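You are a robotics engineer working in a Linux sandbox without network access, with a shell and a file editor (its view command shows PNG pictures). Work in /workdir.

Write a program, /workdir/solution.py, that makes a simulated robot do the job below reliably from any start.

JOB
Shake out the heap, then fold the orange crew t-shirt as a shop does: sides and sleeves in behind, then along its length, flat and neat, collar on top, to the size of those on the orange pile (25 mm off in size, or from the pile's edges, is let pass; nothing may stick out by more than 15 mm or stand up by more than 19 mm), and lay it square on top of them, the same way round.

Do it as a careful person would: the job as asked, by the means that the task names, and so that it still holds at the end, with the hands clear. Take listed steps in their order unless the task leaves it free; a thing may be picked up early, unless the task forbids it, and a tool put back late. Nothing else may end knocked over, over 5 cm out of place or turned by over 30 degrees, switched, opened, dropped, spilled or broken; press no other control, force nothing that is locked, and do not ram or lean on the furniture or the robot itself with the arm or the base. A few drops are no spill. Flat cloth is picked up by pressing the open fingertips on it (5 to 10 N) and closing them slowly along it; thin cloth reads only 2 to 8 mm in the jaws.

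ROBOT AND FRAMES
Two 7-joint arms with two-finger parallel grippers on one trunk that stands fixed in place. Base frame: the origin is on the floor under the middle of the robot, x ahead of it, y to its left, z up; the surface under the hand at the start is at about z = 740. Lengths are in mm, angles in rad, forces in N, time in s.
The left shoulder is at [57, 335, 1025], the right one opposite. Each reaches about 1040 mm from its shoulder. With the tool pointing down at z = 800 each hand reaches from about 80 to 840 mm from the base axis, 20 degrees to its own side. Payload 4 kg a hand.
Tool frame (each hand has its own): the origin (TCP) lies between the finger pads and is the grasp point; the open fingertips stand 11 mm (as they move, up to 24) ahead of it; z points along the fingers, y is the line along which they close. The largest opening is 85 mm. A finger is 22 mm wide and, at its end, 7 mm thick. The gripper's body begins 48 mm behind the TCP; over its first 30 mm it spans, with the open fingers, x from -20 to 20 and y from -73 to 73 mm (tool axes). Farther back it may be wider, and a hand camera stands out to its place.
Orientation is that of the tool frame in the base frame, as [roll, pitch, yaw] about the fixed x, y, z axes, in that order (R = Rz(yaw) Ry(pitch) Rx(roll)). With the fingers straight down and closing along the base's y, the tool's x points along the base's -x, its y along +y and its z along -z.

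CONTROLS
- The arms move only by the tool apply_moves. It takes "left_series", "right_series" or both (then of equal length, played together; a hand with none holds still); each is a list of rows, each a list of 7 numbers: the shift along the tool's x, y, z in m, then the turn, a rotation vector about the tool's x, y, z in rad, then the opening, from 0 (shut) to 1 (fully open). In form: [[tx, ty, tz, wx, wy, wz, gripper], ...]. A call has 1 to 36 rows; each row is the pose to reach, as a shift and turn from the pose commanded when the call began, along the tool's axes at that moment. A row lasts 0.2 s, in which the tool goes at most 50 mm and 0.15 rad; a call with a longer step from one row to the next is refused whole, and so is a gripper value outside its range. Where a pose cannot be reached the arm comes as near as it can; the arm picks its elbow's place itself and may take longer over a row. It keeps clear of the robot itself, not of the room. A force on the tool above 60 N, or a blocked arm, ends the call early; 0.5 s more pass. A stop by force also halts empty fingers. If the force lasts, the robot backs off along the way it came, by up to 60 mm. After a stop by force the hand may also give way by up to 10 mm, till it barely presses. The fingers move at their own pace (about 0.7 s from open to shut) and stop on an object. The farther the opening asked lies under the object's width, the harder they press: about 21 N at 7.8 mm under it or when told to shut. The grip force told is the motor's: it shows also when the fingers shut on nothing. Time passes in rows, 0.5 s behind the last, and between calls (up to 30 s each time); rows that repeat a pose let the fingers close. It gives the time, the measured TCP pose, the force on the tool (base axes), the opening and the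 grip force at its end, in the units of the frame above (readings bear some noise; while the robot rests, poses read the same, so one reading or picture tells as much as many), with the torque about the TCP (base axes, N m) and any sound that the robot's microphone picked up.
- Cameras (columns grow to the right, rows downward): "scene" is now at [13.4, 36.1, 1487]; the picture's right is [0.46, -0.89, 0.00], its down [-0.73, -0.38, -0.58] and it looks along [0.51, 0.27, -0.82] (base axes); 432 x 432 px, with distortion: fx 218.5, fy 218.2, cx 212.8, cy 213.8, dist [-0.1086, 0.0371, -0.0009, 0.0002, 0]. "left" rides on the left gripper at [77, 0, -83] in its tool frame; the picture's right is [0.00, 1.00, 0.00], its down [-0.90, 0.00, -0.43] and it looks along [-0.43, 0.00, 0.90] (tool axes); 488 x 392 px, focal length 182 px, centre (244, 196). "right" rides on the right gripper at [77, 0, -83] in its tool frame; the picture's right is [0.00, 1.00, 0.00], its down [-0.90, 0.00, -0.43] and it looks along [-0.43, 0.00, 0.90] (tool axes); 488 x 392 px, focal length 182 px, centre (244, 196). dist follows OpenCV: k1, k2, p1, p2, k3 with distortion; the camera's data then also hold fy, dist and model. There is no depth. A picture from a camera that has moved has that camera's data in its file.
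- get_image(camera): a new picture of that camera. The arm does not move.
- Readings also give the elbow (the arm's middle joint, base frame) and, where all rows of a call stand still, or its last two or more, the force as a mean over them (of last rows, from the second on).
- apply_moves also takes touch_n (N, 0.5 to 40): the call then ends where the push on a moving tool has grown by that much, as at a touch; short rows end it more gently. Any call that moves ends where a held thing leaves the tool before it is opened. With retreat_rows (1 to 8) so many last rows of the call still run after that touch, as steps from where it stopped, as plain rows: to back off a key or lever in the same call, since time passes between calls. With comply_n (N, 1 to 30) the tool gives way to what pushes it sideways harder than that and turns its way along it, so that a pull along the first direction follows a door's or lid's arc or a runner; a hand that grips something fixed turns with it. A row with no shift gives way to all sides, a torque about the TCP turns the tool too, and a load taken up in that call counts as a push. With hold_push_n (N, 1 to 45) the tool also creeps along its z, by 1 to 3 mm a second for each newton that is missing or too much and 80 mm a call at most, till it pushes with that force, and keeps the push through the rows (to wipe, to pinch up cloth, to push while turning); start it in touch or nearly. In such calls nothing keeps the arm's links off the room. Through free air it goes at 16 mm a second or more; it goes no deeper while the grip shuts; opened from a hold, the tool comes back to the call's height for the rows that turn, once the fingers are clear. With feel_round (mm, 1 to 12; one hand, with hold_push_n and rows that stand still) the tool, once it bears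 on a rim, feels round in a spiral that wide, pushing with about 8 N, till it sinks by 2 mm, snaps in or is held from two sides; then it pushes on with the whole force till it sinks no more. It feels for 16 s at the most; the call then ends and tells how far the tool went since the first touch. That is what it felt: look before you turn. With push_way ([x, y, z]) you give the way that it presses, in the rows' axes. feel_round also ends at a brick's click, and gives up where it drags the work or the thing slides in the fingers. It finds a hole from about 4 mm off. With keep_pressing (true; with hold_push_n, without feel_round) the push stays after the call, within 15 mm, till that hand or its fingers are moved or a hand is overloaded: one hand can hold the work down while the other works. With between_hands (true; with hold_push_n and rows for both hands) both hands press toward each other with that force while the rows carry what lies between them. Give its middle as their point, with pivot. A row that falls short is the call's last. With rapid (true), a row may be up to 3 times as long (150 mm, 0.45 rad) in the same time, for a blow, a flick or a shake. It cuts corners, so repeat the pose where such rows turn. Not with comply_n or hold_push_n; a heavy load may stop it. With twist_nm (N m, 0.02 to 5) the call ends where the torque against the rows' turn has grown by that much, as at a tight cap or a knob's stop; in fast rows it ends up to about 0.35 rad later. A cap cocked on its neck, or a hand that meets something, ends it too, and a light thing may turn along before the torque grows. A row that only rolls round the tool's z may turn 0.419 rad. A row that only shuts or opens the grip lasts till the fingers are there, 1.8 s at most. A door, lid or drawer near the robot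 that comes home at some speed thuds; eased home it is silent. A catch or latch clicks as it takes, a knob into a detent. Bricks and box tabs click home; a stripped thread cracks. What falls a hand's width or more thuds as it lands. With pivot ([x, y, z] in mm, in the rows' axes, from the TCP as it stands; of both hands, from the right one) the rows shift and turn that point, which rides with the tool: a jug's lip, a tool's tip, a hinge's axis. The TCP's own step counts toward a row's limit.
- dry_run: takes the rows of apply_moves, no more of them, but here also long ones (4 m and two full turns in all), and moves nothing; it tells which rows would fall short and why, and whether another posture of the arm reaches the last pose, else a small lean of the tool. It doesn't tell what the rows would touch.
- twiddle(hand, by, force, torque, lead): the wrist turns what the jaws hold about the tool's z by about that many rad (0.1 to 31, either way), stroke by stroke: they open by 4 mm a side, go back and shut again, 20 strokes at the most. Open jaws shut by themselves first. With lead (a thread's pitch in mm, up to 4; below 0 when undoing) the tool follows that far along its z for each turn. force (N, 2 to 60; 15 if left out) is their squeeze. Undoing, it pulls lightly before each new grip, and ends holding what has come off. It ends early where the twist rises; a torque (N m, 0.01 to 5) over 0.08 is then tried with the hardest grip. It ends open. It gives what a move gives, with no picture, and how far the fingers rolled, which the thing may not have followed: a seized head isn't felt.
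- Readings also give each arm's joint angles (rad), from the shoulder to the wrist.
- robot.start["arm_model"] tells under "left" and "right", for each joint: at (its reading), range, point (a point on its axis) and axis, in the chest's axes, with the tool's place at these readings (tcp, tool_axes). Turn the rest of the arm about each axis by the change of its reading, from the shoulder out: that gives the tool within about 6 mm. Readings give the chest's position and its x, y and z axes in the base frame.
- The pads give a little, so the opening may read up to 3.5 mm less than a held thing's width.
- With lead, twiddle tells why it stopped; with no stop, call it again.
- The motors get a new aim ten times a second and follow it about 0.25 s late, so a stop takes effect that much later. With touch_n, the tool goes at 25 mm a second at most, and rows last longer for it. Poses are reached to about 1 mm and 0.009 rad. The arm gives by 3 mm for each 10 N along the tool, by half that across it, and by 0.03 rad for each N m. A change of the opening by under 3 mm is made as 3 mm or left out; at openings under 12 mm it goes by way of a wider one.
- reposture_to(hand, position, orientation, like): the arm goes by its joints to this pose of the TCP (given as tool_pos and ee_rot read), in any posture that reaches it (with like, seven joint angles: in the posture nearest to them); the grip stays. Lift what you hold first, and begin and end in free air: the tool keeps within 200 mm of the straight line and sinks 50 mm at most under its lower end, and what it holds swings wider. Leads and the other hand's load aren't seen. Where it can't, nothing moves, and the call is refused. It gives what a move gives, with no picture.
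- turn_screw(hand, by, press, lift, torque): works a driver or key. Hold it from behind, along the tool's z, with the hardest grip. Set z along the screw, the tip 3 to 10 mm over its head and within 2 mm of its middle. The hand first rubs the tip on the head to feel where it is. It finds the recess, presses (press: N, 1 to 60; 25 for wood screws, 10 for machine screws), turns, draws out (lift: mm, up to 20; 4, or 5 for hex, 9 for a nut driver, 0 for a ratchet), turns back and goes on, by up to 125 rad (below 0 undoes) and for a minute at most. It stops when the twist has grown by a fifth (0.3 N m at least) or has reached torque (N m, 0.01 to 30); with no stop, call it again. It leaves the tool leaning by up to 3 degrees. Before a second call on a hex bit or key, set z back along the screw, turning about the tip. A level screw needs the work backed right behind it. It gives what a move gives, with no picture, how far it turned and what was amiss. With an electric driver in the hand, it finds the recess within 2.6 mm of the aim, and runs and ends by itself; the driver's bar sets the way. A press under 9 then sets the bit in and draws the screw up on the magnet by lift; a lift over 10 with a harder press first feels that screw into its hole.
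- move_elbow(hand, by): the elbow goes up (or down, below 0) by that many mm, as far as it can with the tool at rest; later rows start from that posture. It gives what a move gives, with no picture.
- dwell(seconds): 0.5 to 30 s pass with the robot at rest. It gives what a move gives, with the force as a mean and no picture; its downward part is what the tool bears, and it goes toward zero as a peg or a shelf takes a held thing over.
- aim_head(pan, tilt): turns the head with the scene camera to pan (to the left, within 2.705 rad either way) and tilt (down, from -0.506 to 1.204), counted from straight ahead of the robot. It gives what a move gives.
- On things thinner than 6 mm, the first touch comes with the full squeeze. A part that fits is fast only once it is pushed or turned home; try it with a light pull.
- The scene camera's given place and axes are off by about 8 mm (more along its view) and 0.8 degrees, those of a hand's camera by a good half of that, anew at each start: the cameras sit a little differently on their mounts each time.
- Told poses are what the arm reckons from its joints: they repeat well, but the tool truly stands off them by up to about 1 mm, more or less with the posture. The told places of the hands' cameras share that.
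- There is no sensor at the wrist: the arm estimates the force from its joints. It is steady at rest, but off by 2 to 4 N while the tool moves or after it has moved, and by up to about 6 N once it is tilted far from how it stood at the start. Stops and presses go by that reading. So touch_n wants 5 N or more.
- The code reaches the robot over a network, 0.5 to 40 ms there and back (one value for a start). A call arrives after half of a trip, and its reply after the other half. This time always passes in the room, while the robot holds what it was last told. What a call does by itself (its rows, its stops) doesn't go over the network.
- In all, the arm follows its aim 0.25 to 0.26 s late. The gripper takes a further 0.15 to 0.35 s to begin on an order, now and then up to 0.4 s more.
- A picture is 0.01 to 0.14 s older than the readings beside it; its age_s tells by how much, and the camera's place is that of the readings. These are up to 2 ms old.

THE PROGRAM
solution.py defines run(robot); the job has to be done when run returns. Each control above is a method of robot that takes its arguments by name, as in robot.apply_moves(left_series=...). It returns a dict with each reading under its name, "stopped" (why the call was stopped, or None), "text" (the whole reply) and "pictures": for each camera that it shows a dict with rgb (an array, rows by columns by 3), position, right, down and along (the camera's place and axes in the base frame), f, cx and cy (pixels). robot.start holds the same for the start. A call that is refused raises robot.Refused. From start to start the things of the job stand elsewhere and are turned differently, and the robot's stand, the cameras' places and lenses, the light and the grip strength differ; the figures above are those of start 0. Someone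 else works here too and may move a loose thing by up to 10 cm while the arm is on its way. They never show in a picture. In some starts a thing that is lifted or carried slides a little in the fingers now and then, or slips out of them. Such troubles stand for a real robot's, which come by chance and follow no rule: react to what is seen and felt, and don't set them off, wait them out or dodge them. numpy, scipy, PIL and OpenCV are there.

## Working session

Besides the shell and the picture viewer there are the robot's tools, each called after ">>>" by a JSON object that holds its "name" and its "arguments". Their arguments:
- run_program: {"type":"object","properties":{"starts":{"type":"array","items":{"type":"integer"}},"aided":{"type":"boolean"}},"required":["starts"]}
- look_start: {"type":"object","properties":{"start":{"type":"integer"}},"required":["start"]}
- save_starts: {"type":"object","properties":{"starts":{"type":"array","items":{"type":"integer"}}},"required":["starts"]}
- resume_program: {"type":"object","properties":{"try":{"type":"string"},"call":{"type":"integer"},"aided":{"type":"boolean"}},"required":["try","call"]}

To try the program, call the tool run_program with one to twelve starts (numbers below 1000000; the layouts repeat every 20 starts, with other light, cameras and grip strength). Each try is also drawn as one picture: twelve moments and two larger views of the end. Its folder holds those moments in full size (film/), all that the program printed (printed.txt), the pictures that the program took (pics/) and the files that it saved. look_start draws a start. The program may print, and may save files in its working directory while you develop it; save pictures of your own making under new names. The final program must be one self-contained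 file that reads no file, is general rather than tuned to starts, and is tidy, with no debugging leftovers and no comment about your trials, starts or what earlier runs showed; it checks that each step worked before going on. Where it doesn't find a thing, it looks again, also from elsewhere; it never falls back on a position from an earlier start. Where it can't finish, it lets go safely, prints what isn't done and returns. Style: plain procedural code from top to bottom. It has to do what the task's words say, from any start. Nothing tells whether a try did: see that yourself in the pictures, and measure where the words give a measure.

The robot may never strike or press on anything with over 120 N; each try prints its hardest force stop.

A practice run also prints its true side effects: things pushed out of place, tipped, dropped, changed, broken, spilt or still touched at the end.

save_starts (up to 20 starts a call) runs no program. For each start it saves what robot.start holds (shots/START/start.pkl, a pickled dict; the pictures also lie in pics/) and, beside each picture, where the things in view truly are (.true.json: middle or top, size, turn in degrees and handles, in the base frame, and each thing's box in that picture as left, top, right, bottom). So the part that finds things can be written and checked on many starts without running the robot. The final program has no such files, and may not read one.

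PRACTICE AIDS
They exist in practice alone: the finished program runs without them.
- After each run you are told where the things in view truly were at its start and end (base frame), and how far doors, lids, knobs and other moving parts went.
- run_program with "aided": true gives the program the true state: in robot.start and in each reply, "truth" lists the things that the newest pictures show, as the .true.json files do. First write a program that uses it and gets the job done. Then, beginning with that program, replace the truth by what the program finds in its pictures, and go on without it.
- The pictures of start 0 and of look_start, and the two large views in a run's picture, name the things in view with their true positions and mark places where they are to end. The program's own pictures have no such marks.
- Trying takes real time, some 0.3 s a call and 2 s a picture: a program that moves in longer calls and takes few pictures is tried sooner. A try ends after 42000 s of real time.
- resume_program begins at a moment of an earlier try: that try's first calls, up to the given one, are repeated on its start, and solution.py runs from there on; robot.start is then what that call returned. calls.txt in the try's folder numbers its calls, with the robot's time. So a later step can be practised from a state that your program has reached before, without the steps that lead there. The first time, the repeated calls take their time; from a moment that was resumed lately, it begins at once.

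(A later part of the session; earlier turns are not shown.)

```bash
cd /workdir; for s in 148 149 150 151 152 153; do echo "== $s"; grep -v "^[0-9.]*   \." runs/013_start$s/log.txt | grep -v " pic " | cut -c1-170; done
```

```text
== 148
8.2 pile {origin=[678,-194] angle=0.18 size=[349,271] top=779}
9.7 FIT {score=339 origin=[991,344] angle=2.20 ink=0.00 face=None area=38 neck=0.00 sh=[0.00,0.15] sl=[0.00,0.64] side=[0.00,0.00] hem=[0.00,0.00]}
11.2 pinch {right=[393,133]} 50
23.9 hang right 693
27.2 trail 279 697
29.4 pinch {left=[666,301]} 50
41.7 span 637 720 720
44.7 depth 486
47.1 lay
58.1 head [1.69,0.92,-1.46,-0.34,-0.99,1.14] 211 0.76
58.1 FIT {score=1114 origin=[922,288] angle=1.70 ink=0.00 face=None area=199 neck=0.78 sh=[0.83,0.89] sl=[0.26,0.64] side=[0.00,0.78] hem=[0.00,0.25]}
58.1 crease [-0.85,237] 28 [-282,564]
58.1 faint 3.81 3.67
58.1 faint 5.98 3.14
58.1 flap 220 482
58.1 pinch {left=[433,445]} 31
67.5 pinch {left=[433,445]} 25
75.3 follow [-6.61,-4.73,-0.62] 18 40 142
76.2 follow [-6.57,-4.61,-0.61] 18 40 142
78.8 follow [-3.21,-3.78,-0.46] 16 44 142
78.8 edge 31 0.04 0.75 [0.99,4.01]
78.8 short [1.96,7.82]
85.6 FIT {score=1114 origin=[919,272] angle=1.69 ink=0.00 face=None area=257 neck=0.89 sh=[0.30,0.89] sl=[0.00,0.94] side=[0.00,0.96] hem=[0.00,0.87]}
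85.6 side {right=[348,506] left=[228,21]} [[134,20],[145,560]] [-120,-128]
85.6 pinch {left=[870,496] right=[375,556]} 38
92.8 follow [-3.94,7.75,1.95] 73 94 133
95.5 follow [-3.68,5.74,2.40] 66 88 133
95.5 edge 38 0.04 0.91 [9,-2.80]
95.5 short [17,-3.40]
97.4 follow [-3.61,6.02,2.50] 66 87 133
97.4 edge 38 0.04 0.91 [0.07,-1.07]
97.4 short [0.13,-1.93]
103.5 strip [[-119,-133],[124,151]] -9 674
103.5 pinch {left=[885,391] right=[920,179]} 44
110.1 follow [-2.13,2.77,0.22] 81 97 97
114.0 follow [-1.84,-0.53,-0.14] 37 51 97
114.0 edge 32 0.23 0.96 [2.71,17]
114.0 short [31,5.93]
117.6 follow [-2.15,0.03,-0.05] 29 48 97
117.6 edge 37 0.04 0.96 [14,-6.76]
117.6 short [-9,26]
120.5 follow [-1.85,-1.13,-0.13] 27 47 97
120.5 edge 31 0.04 0.96 [-8,-3.09]
120.5 short [-6.44,-15]
131.2 pile {origin=[678,-195] angle=0.18 size=[350,271] top=779}
134.4 strip [[-130,-145],[146,194]] 324 672
134.4 packet [336,321] 343
134.4 pinch {left=[551,357] right=[582,142]} 64
148.8 hangs [[-101,-40],[143,199]] 334
152.5 over pile
156.3 on pile
== 149
7.7 pile {origin=[623,-310] angle=0.04 size=[350,271] top=779}
10.6 FIT {score=377 origin=[-52,50] angle=-0.85 ink=0.00 face=None area=42 neck=0.00 sh=[0.00,0.20] sl=[0.00,0.73] side=[0.00,0.00] hem=[0.00,0.00]}
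12.6 pinch {right=[526,334]} 50
23.7 hang right 740
26.7 trail 337 784
28.8 pinch {left=[533,197]} 50
40.4 span 650 720 719
43.9 depth 438
46.3 lay
57.4 head [1.76,0.60,-1.97,-0.35,0.64,0.13] 212 0.83
57.4 FIT {score=1355 origin=[937,271] angle=1.65 ink=0.00 face=None area=209 neck=0.93 sh=[0.97,0.89] sl=[0.22,0.96] side=[0.00,0.94] hem=[0.00,0.34]}
57.4 crease [-1.00,257] 10 [-289,564]
57.4 faint 5.61 3.85
57.4 faint 7.23 2.97
57.4 flap 216 470
57.4 pinch {left=[468,447]} 31
65.9 pinch {left=[468,447]} 25
72.5 pinch {left=[468,447]} 21
79.9 follow [-0.69,-5.81,0.03] 19 34 141
80.7 follow [-0.07,-5.99,0.12] 19 34 141
83.3 follow [7.84,-4.58,0.55] 11 37 141
83.3 edge 30 0.04 0.72 [-15,-31]
83.3 short [-31,-62]
86.4 follow [7.26,-4.41,0.59] 11 37 141
86.4 edge 27 0.04 0.65 [4.33,-10]
86.4 short [7.98,-19]
89.5 follow [6.99,-4.63,0.59] 11 37 141
89.5 edge 28 0.04 0.68 [1.11,4.41]
89.5 short [2.39,9]
96.0 FIT {score=1355 origin=[946,232] angle=1.63 ink=0.00 face=None area=242 neck=0.89 sh=[0.59,0.83] sl=[0.00,0.95] side=[0.00,0.96] hem=[0.00,0.76]}
96.0 side {right=[346,509] left=[218,21]} [[168,20],[139,560]] [-86,-134]
96.0 pinch {left=[912,448] right=[417,547]} 38
102.9 follow [-0.23,3.82,1.48] 53 86 131
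106.2 follow [-1.18,1.22,-0.36] 62 82 131
106.2 edge 39 0.04 0.94 [15,-6.85]
106.2 short [30,-8]
108.0 follow [-1.14,1.26,-0.32] 61 83 131
108.0 edge 40 0.04 0.96 [0.80,-0.26]
108.0 short [1.61,-0.26]
113.5 strip [[-76,-154],[165,135]] 9 674
113.5 pinch {left=[908,379] right=[898,151]} 44
120.7 follow [-1.03,2.43,0.02] 84 99 99
124.3 follow [-1.39,2.08,-0.13] 50 60 99
124.3 edge 38 0.09 0.96 [5.86,14]
124.3 short [27,11]
126.9 follow [-1.63,1.97,0.05] 48 56 99
126.9 edge 40 0.04 0.96 [2.82,3.59]
126.9 short [6.94,5.56]
133.0 pile {origin=[623,-310] angle=0.04 size=[350,271] top=779}
136.7 strip [[-138,-195],[124,156]] 324 676
136.7 packet [324,333] 350
136.7 pinch {left=[585,331] right=[614,117]} 64
148.1 hangs [[-137,-125],[136,165]] 349
151.3 over pile
154.9 on pile
== 150
6.8 pile {origin=[542,-171] angle=-0.24 size=[353,273] top=779}
9.0 FIT {score=373 origin=[-52,37] angle=-0.85 ink=0.00 face=None area=45 neck=0.00 sh=[0.00,0.17] sl=[0.00,0.73] side=[0.00,0.00] hem=[0.00,0.00]}
10.9 pinch {right=[525,327]} 50
20.9 hang right 740
23.9 trail 315 769
26.0 pinch {left=[553,185]} 50
37.8 span 650 720 720
40.5 depth 422
42.9 lay
== 151
6.7 pile {origin=[621,-312] angle=-0.02 size=[351,276] top=779}
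9.0 FIT {score=371 origin=[-49,47] angle=-0.86 ink=0.00 face=None area=44 neck=0.00 sh=[0.00,0.19] sl=[0.00,0.72] side=[0.00,0.00] hem=[0.00,0.00]}
10.7 pinch {right=[527,333]} 50
22.3 hang right 740
26.1 trail 336 783
28.3 pinch {left=[539,210]} 50
41.6 span 650 720 720
44.3 depth 434
46.7 lay
57.7 head [-0.39,-0.28,0.32,-0.90,0.69,1.03] 210 0.82
57.7 FIT {score=1359 origin=[921,273] angle=1.65 ink=0.00 face=None area=217 neck=0.86 sh=[0.97,0.94] sl=[0.28,0.95] side=[0.00,0.93] hem=[0.00,0.30]}
57.7 crease [-0.98,240] -2.44 [-294,549]
57.7 faint 4.99 3.19
57.7 faint 7.53 3.54
57.7 flap 216 470
57.7 pinch {left=[460,451]} 31
65.6 pinch {left=[460,451]} 25
73.3 follow [-0.22,-3.33,-0.16] 18 36 145
74.1 follow [0.48,-3.41,-0.05] 18 36 145
76.6 follow [3.67,-2.90,0.34] 14 37 145
76.6 edge 28 0.04 0.68 [-3.43,-36]
76.6 short [-8,-72]
79.7 follow [3.96,-3.40,0.42] 17 39 145
79.7 edge 27 0.04 0.65 [4.98,-5.89]
79.7 short [9,-12]
87.0 FIT {score=1359 origin=[929,242] angle=1.63 ink=0.00 face=None area=253 neck=0.85 sh=[0.57,0.76] sl=[0.00,0.92] side=[0.00,0.96] hem=[0.00,0.89]}
87.0 side {right=[343,509] left=[225,14]} [[157,20],[139,560]] [-101,-138]
87.0 pinch {left=[903,466] right=[402,556]} 38
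93.2 follow [-1.56,6.07,1.71] 67 92 134
96.5 follow [-2.09,2.56,0.42] 67 85 134
96.5 edge 36 0.04 0.87 [13,-7.87]
96.5 short [27,-11]
98.2 follow [-1.67,3.03,0.72] 65 85 134
98.2 edge 36 0.04 0.87 [0.50,-1.88]
98.2 short [1.10,-3.25]
103.7 strip [[-91,-165],[151,123]] -17 681
103.7 pinch {left=[919,377] right=[898,149]} 44
111.7 follow [-1.53,2.45,0.25] 87 99 99
117.8 follow [-1.73,0.68,0.10] 44 56 99
117.8 edge 40 0.04 0.96 [11,21]
117.8 short [39,22]
121.4 SETBACK a hand could not get to its place
== 152
6.9 pile {origin=[734,-200] angle=-0.18 size=[357,277] top=779}
8.7 FIT {score=380 origin=[-59,51] angle=-0.87 ink=0.00 face=None area=44 neck=0.00 sh=[0.00,0.18] sl=[0.00,0.74] side=[0.00,0.00] hem=[0.00,0.00]}
10.3 pinch {right=[523,328]} 50
23.1 hang right 740
26.9 trail 315 769
29.7 pinch {left=[555,191]} 50
40.1 span 650 720 720
42.9 depth 438
45.2 lay
54.8 head [-0.03,-0.86,-0.41,-1.02,0.30,-0.55] 146 0.72
54.8 FIT {score=1321 origin=[917,264] angle=1.66 ink=0.00 face=None area=215 neck=0.92 sh=[0.94,0.92] sl=[0.20,0.91] side=[0.00,0.93] hem=[0.00,0.35]}
54.8 crease [-0.96,235] -2.78 [-280,547]
54.8 faint 5.03 3.80
54.8 faint 6.86 3.99
54.8 flap 219 466
54.8 pinch {left=[458,440]} 31
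64.1 follow [2.25,-3.68,-0.37] 26 37 140
64.8 follow [3.04,-4.08,-0.30] 26 37 140
67.4 follow [5.80,-7.58,-0.25] 23 42 140
67.4 edge 28 0.04 0.75 [-9,-33]
67.4 short [-18,-65]
70.5 follow [5.42,-7.42,-0.20] 23 41 140
70.5 edge 30 0.04 0.72 [-3.48,-6.06]
70.5 short [-7.06,-12]
77.1 FIT {score=1321 origin=[922,230] angle=1.63 ink=0.00 face=None area=250 neck=0.88 sh=[0.58,0.83] sl=[0.00,0.94] side=[0.00,0.97] hem=[0.00,0.66]}
77.1 side {right=[342,511] left=[220,34]} [[163,20],[136,560]] [-97,-142]
77.1 pinch {left=[876,448] right=[393,544]} 38
84.5 follow [3.91,15,0.22] 31 86 133
88.3 follow [-0.04,6.19,-0.94] 52 78 133
88.3 edge 40 0.04 0.96 [17,4.75]
88.3 short [33,12]
90.0 follow [-0.28,6.39,-0.77] 51 82 133
90.0 edge 40 0.04 0.96 [-2.50,2.18]
90.0 short [-4.81,3.26]
96.5 strip [[-97,-161],[148,124]] 3.11 680
96.5 pinch {left=[892,363] right=[877,124]} 44
103.8 follow [-0.00,9,0.25] 86 102 102
108.1 follow [-0.07,8,-0.02] 55 66 102
108.1 edge 40 0.04 0.96 [34,35]
108.1 short [70,67]
112.2 follow [0.17,6.53,0.04] 39 55 102
112.2 edge 40 0.04 0.96 [-3.97,12]
112.2 short [17,-12]
115.4 SETBACK a hand could not get to its place
== 153
8.2 pile {origin=[675,-321] angle=0.11 size=[354,276] top=779}
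10.9 FIT {score=391 origin=[-65,60] angle=-0.85 ink=0.00 face=None area=42 neck=0.00 sh=[0.00,0.17] sl=[0.00,0.74] side=[0.00,0.00] hem=[0.00,0.00]}
12.8 pinch {right=[514,342]} 50
24.7 hang right 740
28.5 trail 348 791
30.5 pinch {left=[525,204]} 50
42.2 span 650 720 720
45.1 depth 466
47.5 lay
59.9 head [1.27,0.92,-1.33,0.46,-0.29,0.72] 222 0.82
59.9 FIT {score=1230 origin=[912,290] angle=1.70 ink=0.00 face=None area=202 neck=0.71 sh=[0.94,0.77] sl=[0.20,0.91] side=[0.00,0.95] hem=[0.00,0.40]}
59.9 crease [-0.86,233] 20 [-285,555]
59.9 faint 5.46 3.51
59.9 faint 9 3.50
59.9 flap 225 477
59.9 pinch {left=[435,453]} 31
68.6 pinch {left=[435,453]} 25
76.6 follow [-1.20,-0.71,-0.22] 34 39 144
78.1 follow [-1.76,-1.56,-0.26] 33 39 144
80.7 follow [-2.70,-1.79,-0.44] 24 35 144
80.7 edge 27 0.04 0.70 [-27,-56]
80.7 short [-54,-111]
83.9 follow [-3.54,-3.67,-0.42] 28 41 144
83.9 edge 29 0.04 0.70 [-0.95,-20]
83.9 short [-1.95,-40]
87.2 follow [-3.74,-3.69,-0.47] 28 41 144
87.2 edge 30 0.04 0.72 [0.24,-1.39]
87.2 short [0.47,-2.75]
93.3 FIT {score=1230 origin=[908,277] angle=1.68 ink=0.00 face=None area=242 neck=0.77 sh=[0.63,0.77] sl=[0.00,0.94] side=[0.00,0.88] hem=[0.00,0.54]}
93.3 side {right=[348,514] left=[208,25]} [[204,20],[120,560]] [-54,-157]
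93.3 SETBACK a side does not lie out for folding
```

```bash
cd /workdir; for s in 154 155 156 157 158 159; do echo "== $s"; grep -v "^[0-9.]*   \." runs/013_start$s/log.txt | grep -v " pic " | cut -c1-170; done
```

```text
== 154
6.7 pile {origin=[568,-182] angle=-0.18 size=[348,270] top=779}
8.9 FIT {score=374 origin=[-66,61] angle=-0.87 ink=0.00 face=None area=42 neck=0.00 sh=[0.00,0.20] sl=[0.00,0.73] side=[0.00,0.00] hem=[0.00,0.00]}
11.0 pinch {right=[518,333]} 50
22.9 hang right 740
26.1 trail 342 787
28.2 pinch {left=[536,220]} 50
40.0 span 650 720 720
42.3 depth 446
44.7 lay
54.3 head [0.80,0.79,-1.53,0.19,0.39,-0.58] 204 0.85
54.3 FIT {score=1285 origin=[908,266] angle=1.66 ink=0.00 face=None area=194 neck=0.82 sh=[0.93,0.95] sl=[0.24,0.87] side=[0.00,0.91] hem=[0.00,0.33]}
54.3 crease [-0.92,261] 33 [-280,539]
54.3 faint 5.42 3.28
54.3 faint 6.54 4.10
54.3 flap 234 493
54.3 pinch {left=[419,452]} 31
61.7 pinch {left=[419,452]} 25
68.1 pinch {left=[419,452]} 21
76.2 follow [-1.70,-4.08,-0.58] 23 37 142
77.0 follow [-1.54,-4.37,-0.57] 22 37 142
79.5 follow [3.28,-4.54,-0.14] 20 41 142
79.5 edge 29 0.04 0.70 [-6.66,-45]
79.5 short [-15,-90]
82.6 follow [2.54,-5.38,-0.20] 19 41 142
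82.6 edge 30 0.04 0.72 [0.37,5.45]
82.6 short [0.94,11]
88.2 FIT {score=1285 origin=[904,243] angle=1.64 ink=0.00 face=None area=251 neck=0.81 sh=[0.61,0.89] sl=[0.00,0.89] side=[0.00,0.97] hem=[0.00,0.81]}
88.2 side {right=[347,501] left=[225,25]} [[152,20],[126,560]] [-100,-146]
88.2 pinch {left=[864,466] right=[381,556]} 38
95.3 follow [-0.80,5.64,0.98] 62 87 132
98.7 follow [-0.78,5.22,0.92] 57 84 132
98.7 edge 40 0.04 0.96 [3.13,-3.56]
98.7 short [6.31,-5.08]
104.0 strip [[-95,-165],[153,113]] -12 676
104.0 pinch {left=[868,384] right=[859,152]} 44
111.1 follow [-0.97,3.41,-0.21] 81 100 100
114.6 follow [-1.09,2.80,-0.26] 40 61 100
114.6 edge 40 0.04 0.96 [6.51,16]
114.6 short [30,13]
118.6 SETBACK a hand could not get to its place
== 155
6.7 pile {origin=[535,-197] angle=-0.03 size=[356,275] top=779}
9.1 FIT {score=341 origin=[995,346] angle=2.19 ink=0.00 face=None area=40 neck=0.00 sh=[0.00,0.18] sl=[0.00,0.64] side=[0.00,0.00] hem=[0.00,0.00]}
11.8 pinch {right=[392,141]} 50
25.5 hang right 685
28.7 trail 325 719
30.9 pinch {left=[627,328]} 50
40.9 span 650 720 718
43.5 depth 446
46.0 lay
55.7 head [0.38,1.29,-0.43,1.72,-0.10,0.31] 194 0.75
55.7 FIT {score=1265 origin=[927,287] angle=1.75 ink=0.00 face=None area=205 neck=0.84 sh=[0.93,0.96] sl=[0.06,0.95] side=[0.00,0.93] hem=[0.00,0.48]}
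55.7 crease [-0.89,224] 4.08 [-252,582]
55.7 faint 4.25 2.43
55.7 faint 5.63 3.15
55.7 flap 210 475
55.7 pinch {left=[447,413]} 31
65.3 follow [-1.57,-9,-0.70] 32 47 145
66.1 follow [-1.35,-9,-0.64] 31 47 145
69.0 follow [11,-4.53,0.17] 25 50 145
69.0 edge 32 0.04 0.77 [-4.68,-3.32]
69.0 short [-9,-6.66]
75.0 FIT {score=1265 origin=[932,276] angle=1.79 ink=0.00 face=None area=244 neck=0.85 sh=[0.01,0.90] sl=[0.00,0.94] side=[0.00,0.98] hem=[0.00,0.86]}
75.0 side {right=[346,506] left=[233,18]} [[132,20],[183,560]] [-126,-93]
75.0 pinch {left=[864,499] right=[363,502]} 38
81.8 follow [-4.14,6.35,1.11] 62 74 130
85.2 follow [-4.47,4.40,2.30] 65 81 130
85.2 edge 31 0.11 0.82 [25,-3.34]
85.2 short [47,-3.95]
87.0 follow [-4.84,4.40,2.30] 57 71 130
87.0 edge 37 0.04 0.89 [-5.83,9]
87.0 short [-11,16]
88.8 follow [-4.62,4.20,2.46] 59 77 130
88.8 edge 39 0.04 0.94 [-0.81,7.45]
88.8 short [-1.22,14]
90.6 follow [-4.25,4.10,2.49] 60 80 130
90.6 edge 40 0.04 0.96 [0.03,3.28]
90.6 short [0.19,6.17]
96.3 strip [[-127,-92],[126,199]] -15 668
96.3 pinch {left=[886,390] right=[941,181]} 44
103.0 follow [-3.46,0.99,-0.02] 83 100 100
107.2 follow [-3.67,-0.10,-0.33] 40 54 100
107.2 edge 30 0.04 0.72 [1.10,10]
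107.2 short [18,2.99]
110.0 follow [-3.73,-0.75,-0.31] 37 51 100
110.0 edge 31 0.04 0.75 [4.74,10]
110.0 short [18,9]
112.8 follow [-3.80,-0.59,-0.30] 33 54 100
112.8 edge 33 0.04 0.79 [5.59,11]
112.8 short [20,11]
115.4 follow [-4.01,0.63,-0.14] 27 52 100
115.4 edge 40 0.04 0.96 [5.23,10]
115.4 short [18,9]
122.5 pile {origin=[536,-196] angle=-0.03 size=[355,275] top=779}
126.2 strip [[-169,-213],[134,139]] 301 665
126.2 packet [301,307] 360
126.2 pinch {left=[588,323] right=[626,110]} 64
138.4 hangs [[-200,-40],[135,169]] 347
140.6 over pile
144.2 on pile
== 156
7.3 pile {origin=[559,-243] angle=-0.22 size=[351,272] top=779}
9.7 FIT {score=345 origin=[990,342] angle=2.20 ink=0.00 face=None area=39 neck=0.00 sh=[0.00,0.17] sl=[0.00,0.65] side=[0.00,0.00] hem=[0.00,0.00]}
12.0 pinch {right=[391,132]} 50
24.2 hang right 589
28.1 trail 374 650
30.4 pinch {left=[572,340]} 50
42.5 span 590 720 719
45.2 depth 406
48.4 lay
60.5 head [-0.61,0.24,-1.06,-0.30,0.94,-0.05] 198 0.75
60.5 FIT {score=1188 origin=[914,285] angle=1.72 ink=0.00 face=None area=202 neck=0.88 sh=[0.81,0.97] sl=[0.07,0.88] side=[0.00,0.76] hem=[0.00,0.19]}
60.5 crease [-0.91,233] 10 [-250,578]
60.5 faint 4.83 2.93
60.5 faint 7.11 3.75
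60.5 flap 208 472
60.5 pinch {left=[434,421]} 31
71.1 follow [0.56,-8,-0.48] 30 45 143
71.9 follow [0.88,-7.71,-0.42] 29 45 143
74.7 follow [7.04,-14,0.55] 49 76 143
74.7 edge 31 0.04 0.75 [-5.98,-0.01]
74.7 short [-12,-0.21]
81.5 FIT {score=1188 origin=[916,269] angle=1.73 ink=0.00 face=None area=250 neck=0.72 sh=[0.12,0.72] sl=[0.00,0.92] side=[0.00,0.97] hem=[0.00,0.70]}
81.5 side {right=[344,507] left=[229,30]} [[125,20],[159,560]] [-130,-115]
81.5 pinch {left=[849,490] right=[360,526]} 38
89.6 follow [-6.11,8,1.16] 63 72 129
92.2 follow [-4.19,6.89,2.02] 64 79 129
92.2 edge 40 0.04 0.96 [1.06,-4.50]
92.2 short [1.77,-8]
97.9 strip [[-132,-112],[122,163]] 1.21 675
97.9 pinch {left=[867,380] right=[911,169]} 44
106.1 follow [-2.12,1.93,0.55] 77 95 95
110.5 follow [-1.87,-0.27,0.04] 41 53 95
110.5 edge 39 0.06 0.96 [6.46,14]
110.5 short [26,14]
113.0 follow [-1.92,-0.70,0.04] 37 48 95
113.0 edge 39 0.06 0.96 [3.25,6.38]
113.0 short [12,6.53]
118.7 pile {origin=[559,-243] angle=-0.22 size=[351,272] top=779}
121.9 strip [[-156,-161],[135,157]] 311 658
121.9 packet [313,309] 348
121.9 pinch {left=[571,329] right=[598,114]} 64
134.4 hangs [[-143,-124],[144,163]] 335
137.9 over pile
141.4 on pile
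== 157
6.2 pile {origin=[567,-252] angle=0.19 size=[348,269] top=779}
8.1 FIT {score=339 origin=[990,341] angle=2.20 ink=0.00 face=None area=40 neck=0.00 sh=[0.00,0.20] sl=[0.00,0.63] side=[0.00,0.00] hem=[0.00,0.00]}
10.1 pinch {right=[391,129]} 50
21.6 hang right 625
24.9 trail 331 660
27.1 pinch {left=[605,313]} 50
38.7 span 600 720 719
41.6 depth 450
44.0 lay
55.1 head [0.31,0.48,-0.24,0.16,-0.05,0.22] 204 0.86
55.1 FIT {score=1194 origin=[926,274] angle=1.73 ink=0.00 face=None area=211 neck=0.90 sh=[0.84,0.95] sl=[0.14,0.87] side=[0.00,0.56] hem=[0.00,0.08]}
55.1 crease [-0.90,219] -3.27 [-249,575]
55.1 faint 4.11 2.77
55.1 faint 6.29 3.52
55.1 flap 206 470
55.1 pinch {left=[447,404]} 31
63.2 pinch {left=[447,404]} 25
69.5 pinch {left=[447,404]} 21
77.6 follow [0.00,0.00,0.00] 0.00 44 138
77.6 SETBACK the shirt did not open flat
86.3 hang right 705
89.5 trail 281 712
91.5 pinch {left=[618,246]} 50
101.9 span 650 720 721
104.5 depth 406
106.9 lay
117.0 FIT {score=994 origin=[945,277] angle=1.72 ink=0.00 face=None area=172 neck=0.85 sh=[0.54,0.89] sl=[0.04,0.84] side=[0.00,0.32] hem=[0.00,0.05]}
117.0 crease [-0.90,287] 66 [-234,610]
== 158
6.9 pile {origin=[550,-216] angle=0.11 size=[352,273] top=779}
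8.6 FIT {score=347 origin=[986,336] angle=2.19 ink=0.00 face=None area=41 neck=0.00 sh=[0.00,0.22] sl=[0.00,0.64] side=[0.00,0.00] hem=[0.00,0.00]}
10.0 pinch {right=[388,126]} 50
21.3 hang right 621
25.3 trail 322 649
28.2 pinch {left=[610,304]} 50
39.6 span 589 720 719
42.6 depth 454
45.0 lay
55.1 head [-0.45,0.03,0.48,-0.06,-0.70,0.22] 207 0.88
55.1 FIT {score=1207 origin=[925,282] angle=1.75 ink=0.00 face=None area=206 neck=0.86 sh=[0.87,0.92] sl=[0.13,0.90] side=[0.00,0.60] hem=[0.00,0.16]}
55.1 crease [-0.89,221] 2.16 [-247,579]
55.1 faint 5.73 3.31
55.1 faint 7.44 3.94
55.1 flap 207 473
55.1 pinch {left=[440,403]} 31
64.0 follow [-1.90,-6.15,-0.69] 34 44 137
64.8 follow [-1.85,-6.71,-0.72] 34 44 137
67.4 follow [5.89,-5.88,-0.16] 24 47 137
67.4 edge 31 0.04 0.75 [-1.01,10]
67.4 short [-1.81,19]
69.3 follow [5.83,-5.52,-0.24] 23 47 137
69.3 edge 29 0.04 0.70 [0.43,0.93]
69.3 short [0.87,1.84]
75.3 FIT {score=1207 origin=[925,265] angle=1.76 ink=0.00 face=None area=251 neck=0.86 sh=[0.12,0.84] sl=[0.00,0.93] side=[0.00,0.98] hem=[0.00,0.86]}
75.3 side {right=[347,508] left=[230,21]} [[127,20],[162,560]] [-128,-112]
75.3 pinch {left=[861,487] right=[360,508]} 38
81.0 follow [-0.25,9,0.72] 61 74 132
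83.7 follow [-1.08,6.90,1.77] 66 84 132
83.7 edge 37 0.04 0.89 [4.81,-5.22]
83.7 short [9,-9]
90.5 strip [[-129,-114],[127,159]] -7.48 674
90.5 pinch {left=[879,382] right=[929,170]} 44
97.5 follow [-0.98,3.30,0.28] 86 97 97
101.2 follow [-1.84,2.72,-0.45] 45 55 97
101.2 edge 36 0.04 0.96 [-17,11]
101.2 short [13,-35]
106.0 follow [-2.49,2.96,-0.55] 45 62 97
106.0 edge 39 0.04 0.94 [4.71,15]
106.0 short [24,5.89]
109.0 follow [-2.48,2.95,-0.54] 44 64 97
109.0 edge 38 0.04 0.91 [7.71,8]
109.0 short [16,15]
113.4 follow [-3.15,2.77,-0.59] 41 67 97
113.4 edge 38 0.04 0.91 [-0.42,2.04]
113.4 short [2.24,-1.92]
119.9 pile {origin=[550,-216] angle=0.11 size=[352,273] top=779}
123.3 strip [[-189,-238],[108,145]] 315 660
123.3 packet [317,318] 342
123.3 pinch {left=[578,286] right=[615,74]} 64
135.4 hangs [[-201,-24],[142,186]] 321
137.6 over pile
141.7 on pile
== 159
7.8 pile {origin=[598,-217] angle=0.08 size=[354,274] top=779}
9.6 FIT {score=342 origin=[994,349] angle=2.21 ink=0.00 face=None area=39 neck=0.00 sh=[0.00,0.18] sl=[0.00,0.64] side=[0.00,0.00] hem=[0.00,0.00]}
11.9 pinch {right=[394,136]} 50
24.0 hang right 657
28.0 trail 347 704
30.1 pinch {left=[557,273]} 50
42.0 span 644 720 719
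44.7 depth 414
47.1 lay
57.9 head [0.23,0.55,-0.85,-0.09,0.40,1.33] 202 0.82
57.9 FIT {score=1182 origin=[935,272] angle=1.71 ink=0.00 face=None area=198 neck=0.76 sh=[0.95,0.90] sl=[0.17,0.78] side=[0.00,0.90] hem=[0.00,0.24]}
57.9 crease [-1.00,268] 21 [-246,589]
57.9 faint 6.48 3.60
57.9 faint 7.10 3.88
57.9 flap 211 491
57.9 pinch {left=[437,413]} 31
68.0 follow [-1.66,-10,-0.56] 29 45 146
68.7 follow [-1.15,-10,-0.45] 28 45 146
72.2 follow [7.51,-0.46,0.50] 14 50 146
72.2 edge 30 0.04 0.72 [-2.23,7.05]
72.2 short [-4.12,14]
74.2 follow [7.37,-0.48,0.49] 14 49 146
74.2 edge 28 0.04 0.68 [1.26,-2.84]
74.2 short [2.37,-5.55]
80.8 FIT {score=1182 origin=[938,263] angle=1.77 ink=0.00 face=None area=235 neck=0.85 sh=[0.00,0.91] sl=[0.00,0.95] side=[0.00,0.97] hem=[0.00,0.52]}
80.8 side {right=[349,504] left=[229,32]} [[130,20],[189,560]] [-127,-86]
80.8 pinch {left=[861,481] right=[375,505]} 38
87.2 follow [-2.11,6.14,0.17] 57 71 126
89.7 follow [-3.67,5.80,1.48] 60 74 126
89.7 edge 28 0.04 0.79 [21,-30]
89.7 short [34,-56]
93.4 follow [-3.63,6.62,0.95] 45 60 126
93.4 edge 18 0.04 0.96 [-0.05,26]
93.4 short [4.04,49]
95.2 follow [-3.33,5.68,1.57] 51 66 126
95.2 edge 30 0.04 0.87 [4.06,-14]
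95.2 short [5.21,-27]
98.2 follow [-4.07,6.73,0.94] 48 61 126
98.2 edge 21 0.04 0.94 [-3.30,12]
98.2 short [-4.05,23]
105.1 strip [[-127,-84],[125,205]] 5.47 670
105.1 pinch {left=[872,379] right=[928,169]} 44
112.6 follow [-2.10,2.67,-0.30] 85 99 99
117.1 follow [-2.09,1.99,-0.29] 49 60 99
117.1 edge 40 0.04 0.96 [23,34]
117.1 short [66,47]
119.7 follow [-2.50,-1.36,-0.23] 34 50 99
119.7 edge 40 0.04 0.96 [3.88,1.36]
119.7 short [3.26,7.63]
126.8 pile {origin=[598,-218] angle=0.08 size=[354,274] top=779}
129.9 strip [[-164,-178],[150,152]] 310 674
129.9 packet [317,316] 357
129.9 pinch {left=[586,331] right=[614,117]} 64
142.1 hangs [[-179,-50],[157,154]] 364
145.3 over pile
149.2 on pile
```

View /workdir/runs/013_start148/film.png

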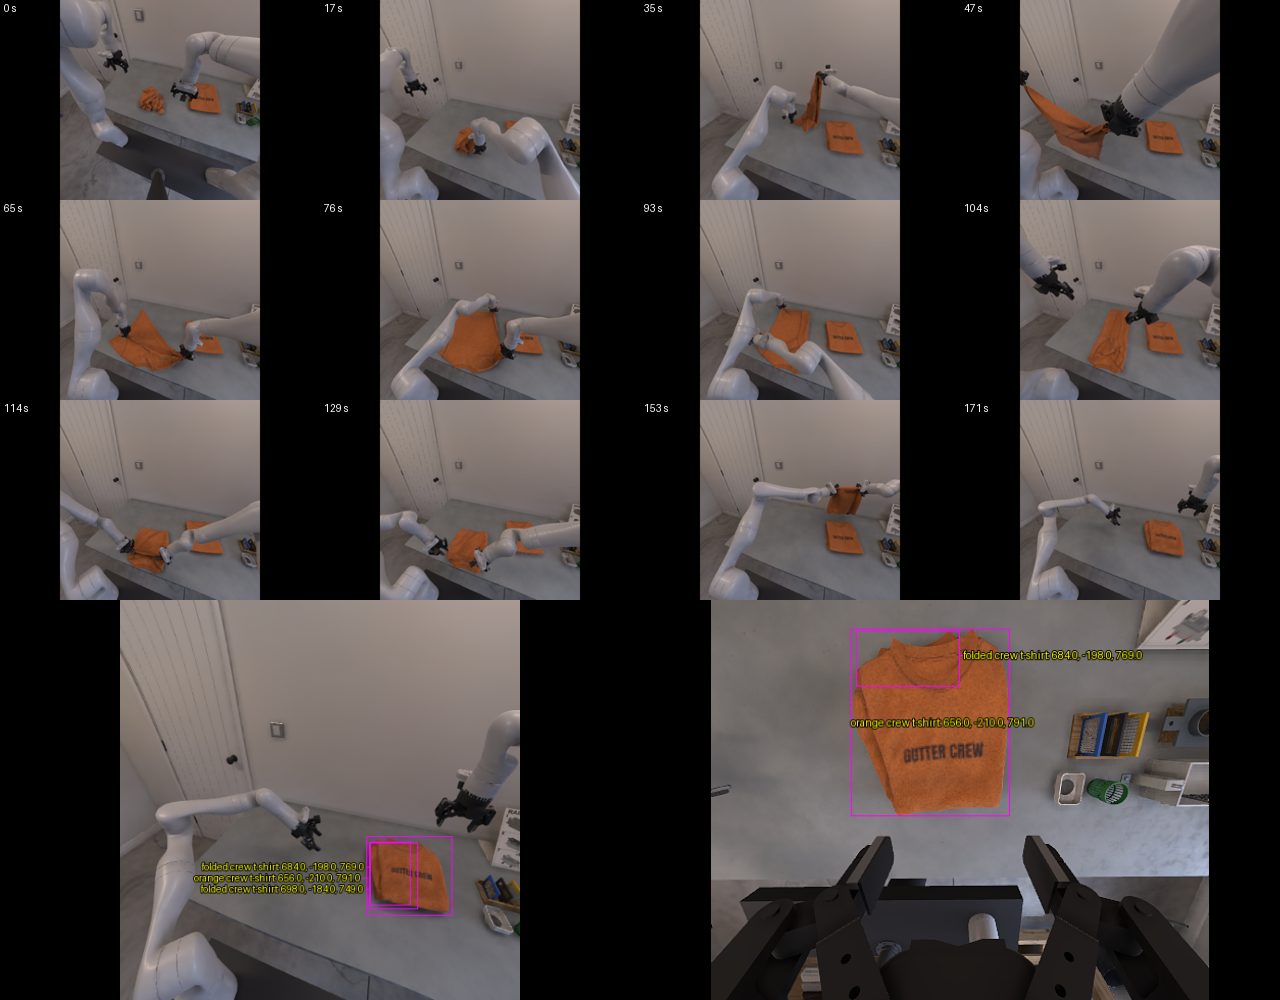

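```bash
cd /workdir; cat tools/stage.py; cat tools/hmap.py; cat tools/looks.py | head -40
```

```text
"""stage.py NAME COLS N x0 x1 y0 y1 res DIR... : ortho crop of the N-th left picture after the first diagonal look"""
import sys,glob,re,os; sys.path[:0]=['/workdir/tools']
import numpy as np, cv2, vz
def pics(d):
    """pictures in order with the log line before and after"""
    L=open(d+'/log.txt').read().split('\n'); fs=sorted(glob.glob(d+'/pics/*.png'))[3:]; out=[]; k=0
    for i,l in enumerate(L):
        if re.match(r'[\d.]+   pic ',l) and k<len(fs):
            who=[x for x in L[:i] if '   . ' in x][-1].split()[2]
            out.append((fs[k],who,l)); k+=1
    return out
if __name__=='__main__':
    n,c,who,cam,idx=sys.argv[1],int(sys.argv[2]),sys.argv[3],sys.argv[4],int(sys.argv[5]); x0,x1,y0,y1,res,z=map(float,sys.argv[6:12]); ims=[]
    for d in sys.argv[12:]:
        if not os.path.exists(d+'/film.png'): continue
        f=[f for f,w,l in pics(d) if re.search(who,w) and f.endswith(cam+'.png')]
        if not -len(f)<=idx<len(f): continue
        f=f[idx]; im=vz.ortho(vz.load(f),z,x0,x1,y0,y1,res,True).copy()
        cv2.putText(im,f.split('start')[-1].replace('/pics',''),(30,26),0,.5,(255,255,255)); ims.append(im)
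    while len(ims)%c: ims.append(ims[0]*0)
    vz.save(np.vstack([np.hstack(ims[i:i+c]) for i in range(0,len(ims),c)]),n)
"""hmap.py NAME DIR... : end state with a stereo height map"""
import sys,glob,re,os; sys.path[:0]=['/workdir/tools']
import numpy as np, cv2, vz
from stage import pics
def sweep(ps,X,Y,zs,sig=5):
    cs=[]
    for z in zs:
        g=[]
        for p in ps:
            uv=np.nan_to_num(vz.project(p,np.stack([X,Y,np.full_like(X,z)],-1)),nan=-9).astype(np.float32)
            a=cv2.remap(p['g'],uv[...,0],uv[...,1],cv2.INTER_CUBIC); g.append(a)
        B=lambda a: cv2.GaussianBlur(a,(0,0),sig)
        cs.append(B(g[0]*g[1])/np.sqrt(B(g[0]**2)*B(g[1]**2)+1e-9))
    cs=np.array(cs); k=np.clip(cs.argmax(0),1,len(zs)-2)
    c0,c1,c2=(np.take_along_axis(cs,(k+o)[None],0)[0] for o in (-1,0,1))
    return zs[k]+(zs[1]-zs[0])*np.clip(0.5*(c0-c2)/np.minimum(c0-2*c1+c2,-1e-6),-1,1),c1
def prep(f):
    p=vz.load(f); g=np.log(p['rgb'].astype(np.float32).sum(-1)+30); g=cv2.GaussianBlur(g,(0,0),0.6)-cv2.GaussianBlur(g,(0,0),2.0)
    p['g']=g/np.sqrt(cv2.GaussianBlur(g*g,(0,0),2.5)+2e-5); return p
def colour(h,lo,hi): return cv2.applyColorMap(np.clip((h-lo)/(hi-lo)*255,0,255).astype(np.uint8),cv2.COLORMAP_TURBO)[...,::-1].copy()
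if __name__=='__main__':
  rows=[]
  for d in sys.argv[2:]:
    if not os.path.exists(d+'/film.png'): continue
    P=pics(d); fin=[f for f,w,l in P if w.startswith('finale') and f.endswith('right.png')]
    if len(fin)<2: continue
    ox,oy,a=map(float,re.findall(r'pile \{origin=\[([-\d.]+),([-\d.]+)\] angle=([-\d.]+)',open(d+'/log.txt').read())[-1])
    U,V=np.meshgrid(np.arange(250,-250,-1.5),np.arange(215,-215,-1.5),indexing='ij')
    X=ox+np.cos(a)*U-np.sin(a)*V; Y=oy+np.sin(a)*U+np.cos(a)*V
    ps=[prep(f) for f in fin[:2]]
    h,c=sweep(ps,X,Y,np.arange(716,850,3.0),6)
    uv=np.nan_to_num(vz.project(ps[0],np.stack([X,Y,cv2.medianBlur(h.astype(np.float32),5)],-1)),nan=-9).astype(np.float32)
    im=cv2.remap(ps[0]['rgb'],uv[...,0],uv[...,1],cv2.INTER_CUBIC); o=(im[...,0].astype(int)-im[...,2])>40
    inner=cv2.erode(o.astype(np.uint8),np.ones((13,13),np.uint8))>0
    tab=np.median(h[(~cv2.dilate(o.astype(np.uint8),np.ones((21,21),np.uint8)).astype(bool))&(c>0.5)]) if np.any(c>0.5) else 0
    print(d,'table %.0f'%tab,'top pct 5/50/95/99.5',np.round(np.percentile(h[inner],[5,50,95,99.5])),'corr %.2f'%np.median(c[inner]))
    hc=colour(h,np.median(h[inner])-25,np.median(h[inner])+25); hc[c<0.3]=0
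    for q in (im,hc): cv2.rectangle(q,(int(72/1.5),int(64/1.5)),(int(358/1.5),int(436/1.5)),(0,255,255),1)
    cv2.putText(im,d[-3:],(5,14),0,.5,(255,255,255)); rows.append(np.vstack([im,hc]))
  vz.save(np.hstack(rows),sys.argv[1])
"""looks.py NAME DIR... : ortho views of every look (left+right pair) with fit overlay; mock truth beside it"""
import sys,glob,re,os; sys.path[:0]=['/workdir/sim','/workdir/tools']
import numpy as np, cv2, vz
from PIL import Image
def prog():
    g={}; exec(''.join(open(f).read() for f in sorted(glob.glob('/workdir/src/[a-g]_*.py'))),g); return g
G=prog(); RES=2.6; X1,Y1=1060,860
P=lambda p:np.round(np.stack([(Y1-np.asarray(p)[...,1])/RES,(X1-np.asarray(p)[...,0])/RES],-1)).astype(np.int32)
def pile_of(d):
    m=re.search(r'pile \{origin=\[(.*?),(.*?)\] angle=(.*?) size=\[(.*?),(.*?)\]',open(d+'/log.txt').read()); v=list(map(float,m.groups()))
    return dict(origin=np.array(v[:2]),angle=v[2],size=np.array(v[3:]),top=779.)
def pairs(d):
    fs=sorted(glob.glob(d+'/pics/*_left.png'))
    for f in fs:
        n=int(os.path.basename(f).split('_')[0]); r=f'{d}/pics/{n+1:03d}_right.png'
        if n and os.path.exists(r): yield f,r
def panel(d,f,r,truth=True):
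    ps=[G['prepared'](vz.load(x),c) for x,c in((f,'left'),(r,'right'))]; G['state']['pile']=pile_of(d)
    im=vz.ortho(ps[0],744,150,X1,-130,Y1,RES,False).copy()
    try:
        sh=G['shirt_in'](ps); fit=G['fit_pattern'](sh)
        for p,m in zip(P(G['placed'](fit,G['EDGE'])),fit['met']): cv2.circle(im,tuple(map(int,p)),1,(0,255,0) if m>.5 else(0,0,255),-1)
        t='%.0f ink%.0f a%.0f'%(fit['score'],fit['ink'],sh['area']/1000)
    except Exception as e: t=str(e)[:20]
    cv2.putText(im,d[-5:]+' '+os.path.basename(f)[:3]+' '+t,(2,12),0,.45,(255,255,0)); out=[im]
    if truth and os.path.exists(f[:-4]+'.npy'):
        import pins
        global S
        if 'S' not in globals(): S=pins.Sim()
        X=np.load(f[:-4]+'.npy').astype(float); H,W=im.shape[:2]; c=(X1-H*RES/2,Y1-W*RES/2)
        t=S.view(np.array([c[0],c[1],740+1e5]),np.array([0,0,-1.]),np.array([0,-1.,0]),1e5/RES,W,H,X)
        for k,nm in zip(S.c.keys,('h','H','s','S','N')): cv2.putText(t,nm,tuple(map(int,P(X[k,:2]))),0,.5,(0,0,255),2)
        out.append(t)
    return out
if __name__=='__main__':
    ims=[]
    for d in sys.argv[3:]:
        for f,r in list(pairs(d))[int(os.environ.get('FROM',1)):int(os.environ.get('TO',99))]: ims+=panel(d,f,r)
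    c=int(sys.argv[2])
    while len(ims)%c: ims.append(ims[0]*0)
```

```bash
cd /workdir; python3 tools/stage.py s1 4 "look<fold" left 0 180 1020 20 720 1.7 746 runs/013_start1*; python3 tools/stage.py s2 5 "look<fold" left 1 180 1020 0 500 1.5 748 runs/013_start1*; python3 tools/hmap.py s4 runs/013_start1*
```

```text
runs/013_start148 table 742 top pct 5/50/95/99.5 [778. 801. 810. 814.] corr 0.80
runs/013_start149 table 776 top pct 5/50/95/99.5 [781. 799. 808. 812.] corr 0.55
runs/013_start155 table 810 top pct 5/50/95/99.5 [791. 805. 819. 822.] corr 0.84
runs/013_start156 table 810 top pct 5/50/95/99.5 [781. 800. 812. 815.] corr 0.79
runs/013_start158 table 746 top pct 5/50/95/99.5 [788. 804. 814. 816.] corr 0.89
runs/013_start159 table 747 top pct 5/50/95/99.5 [789. 803. 814. 818.] corr 0.77
```

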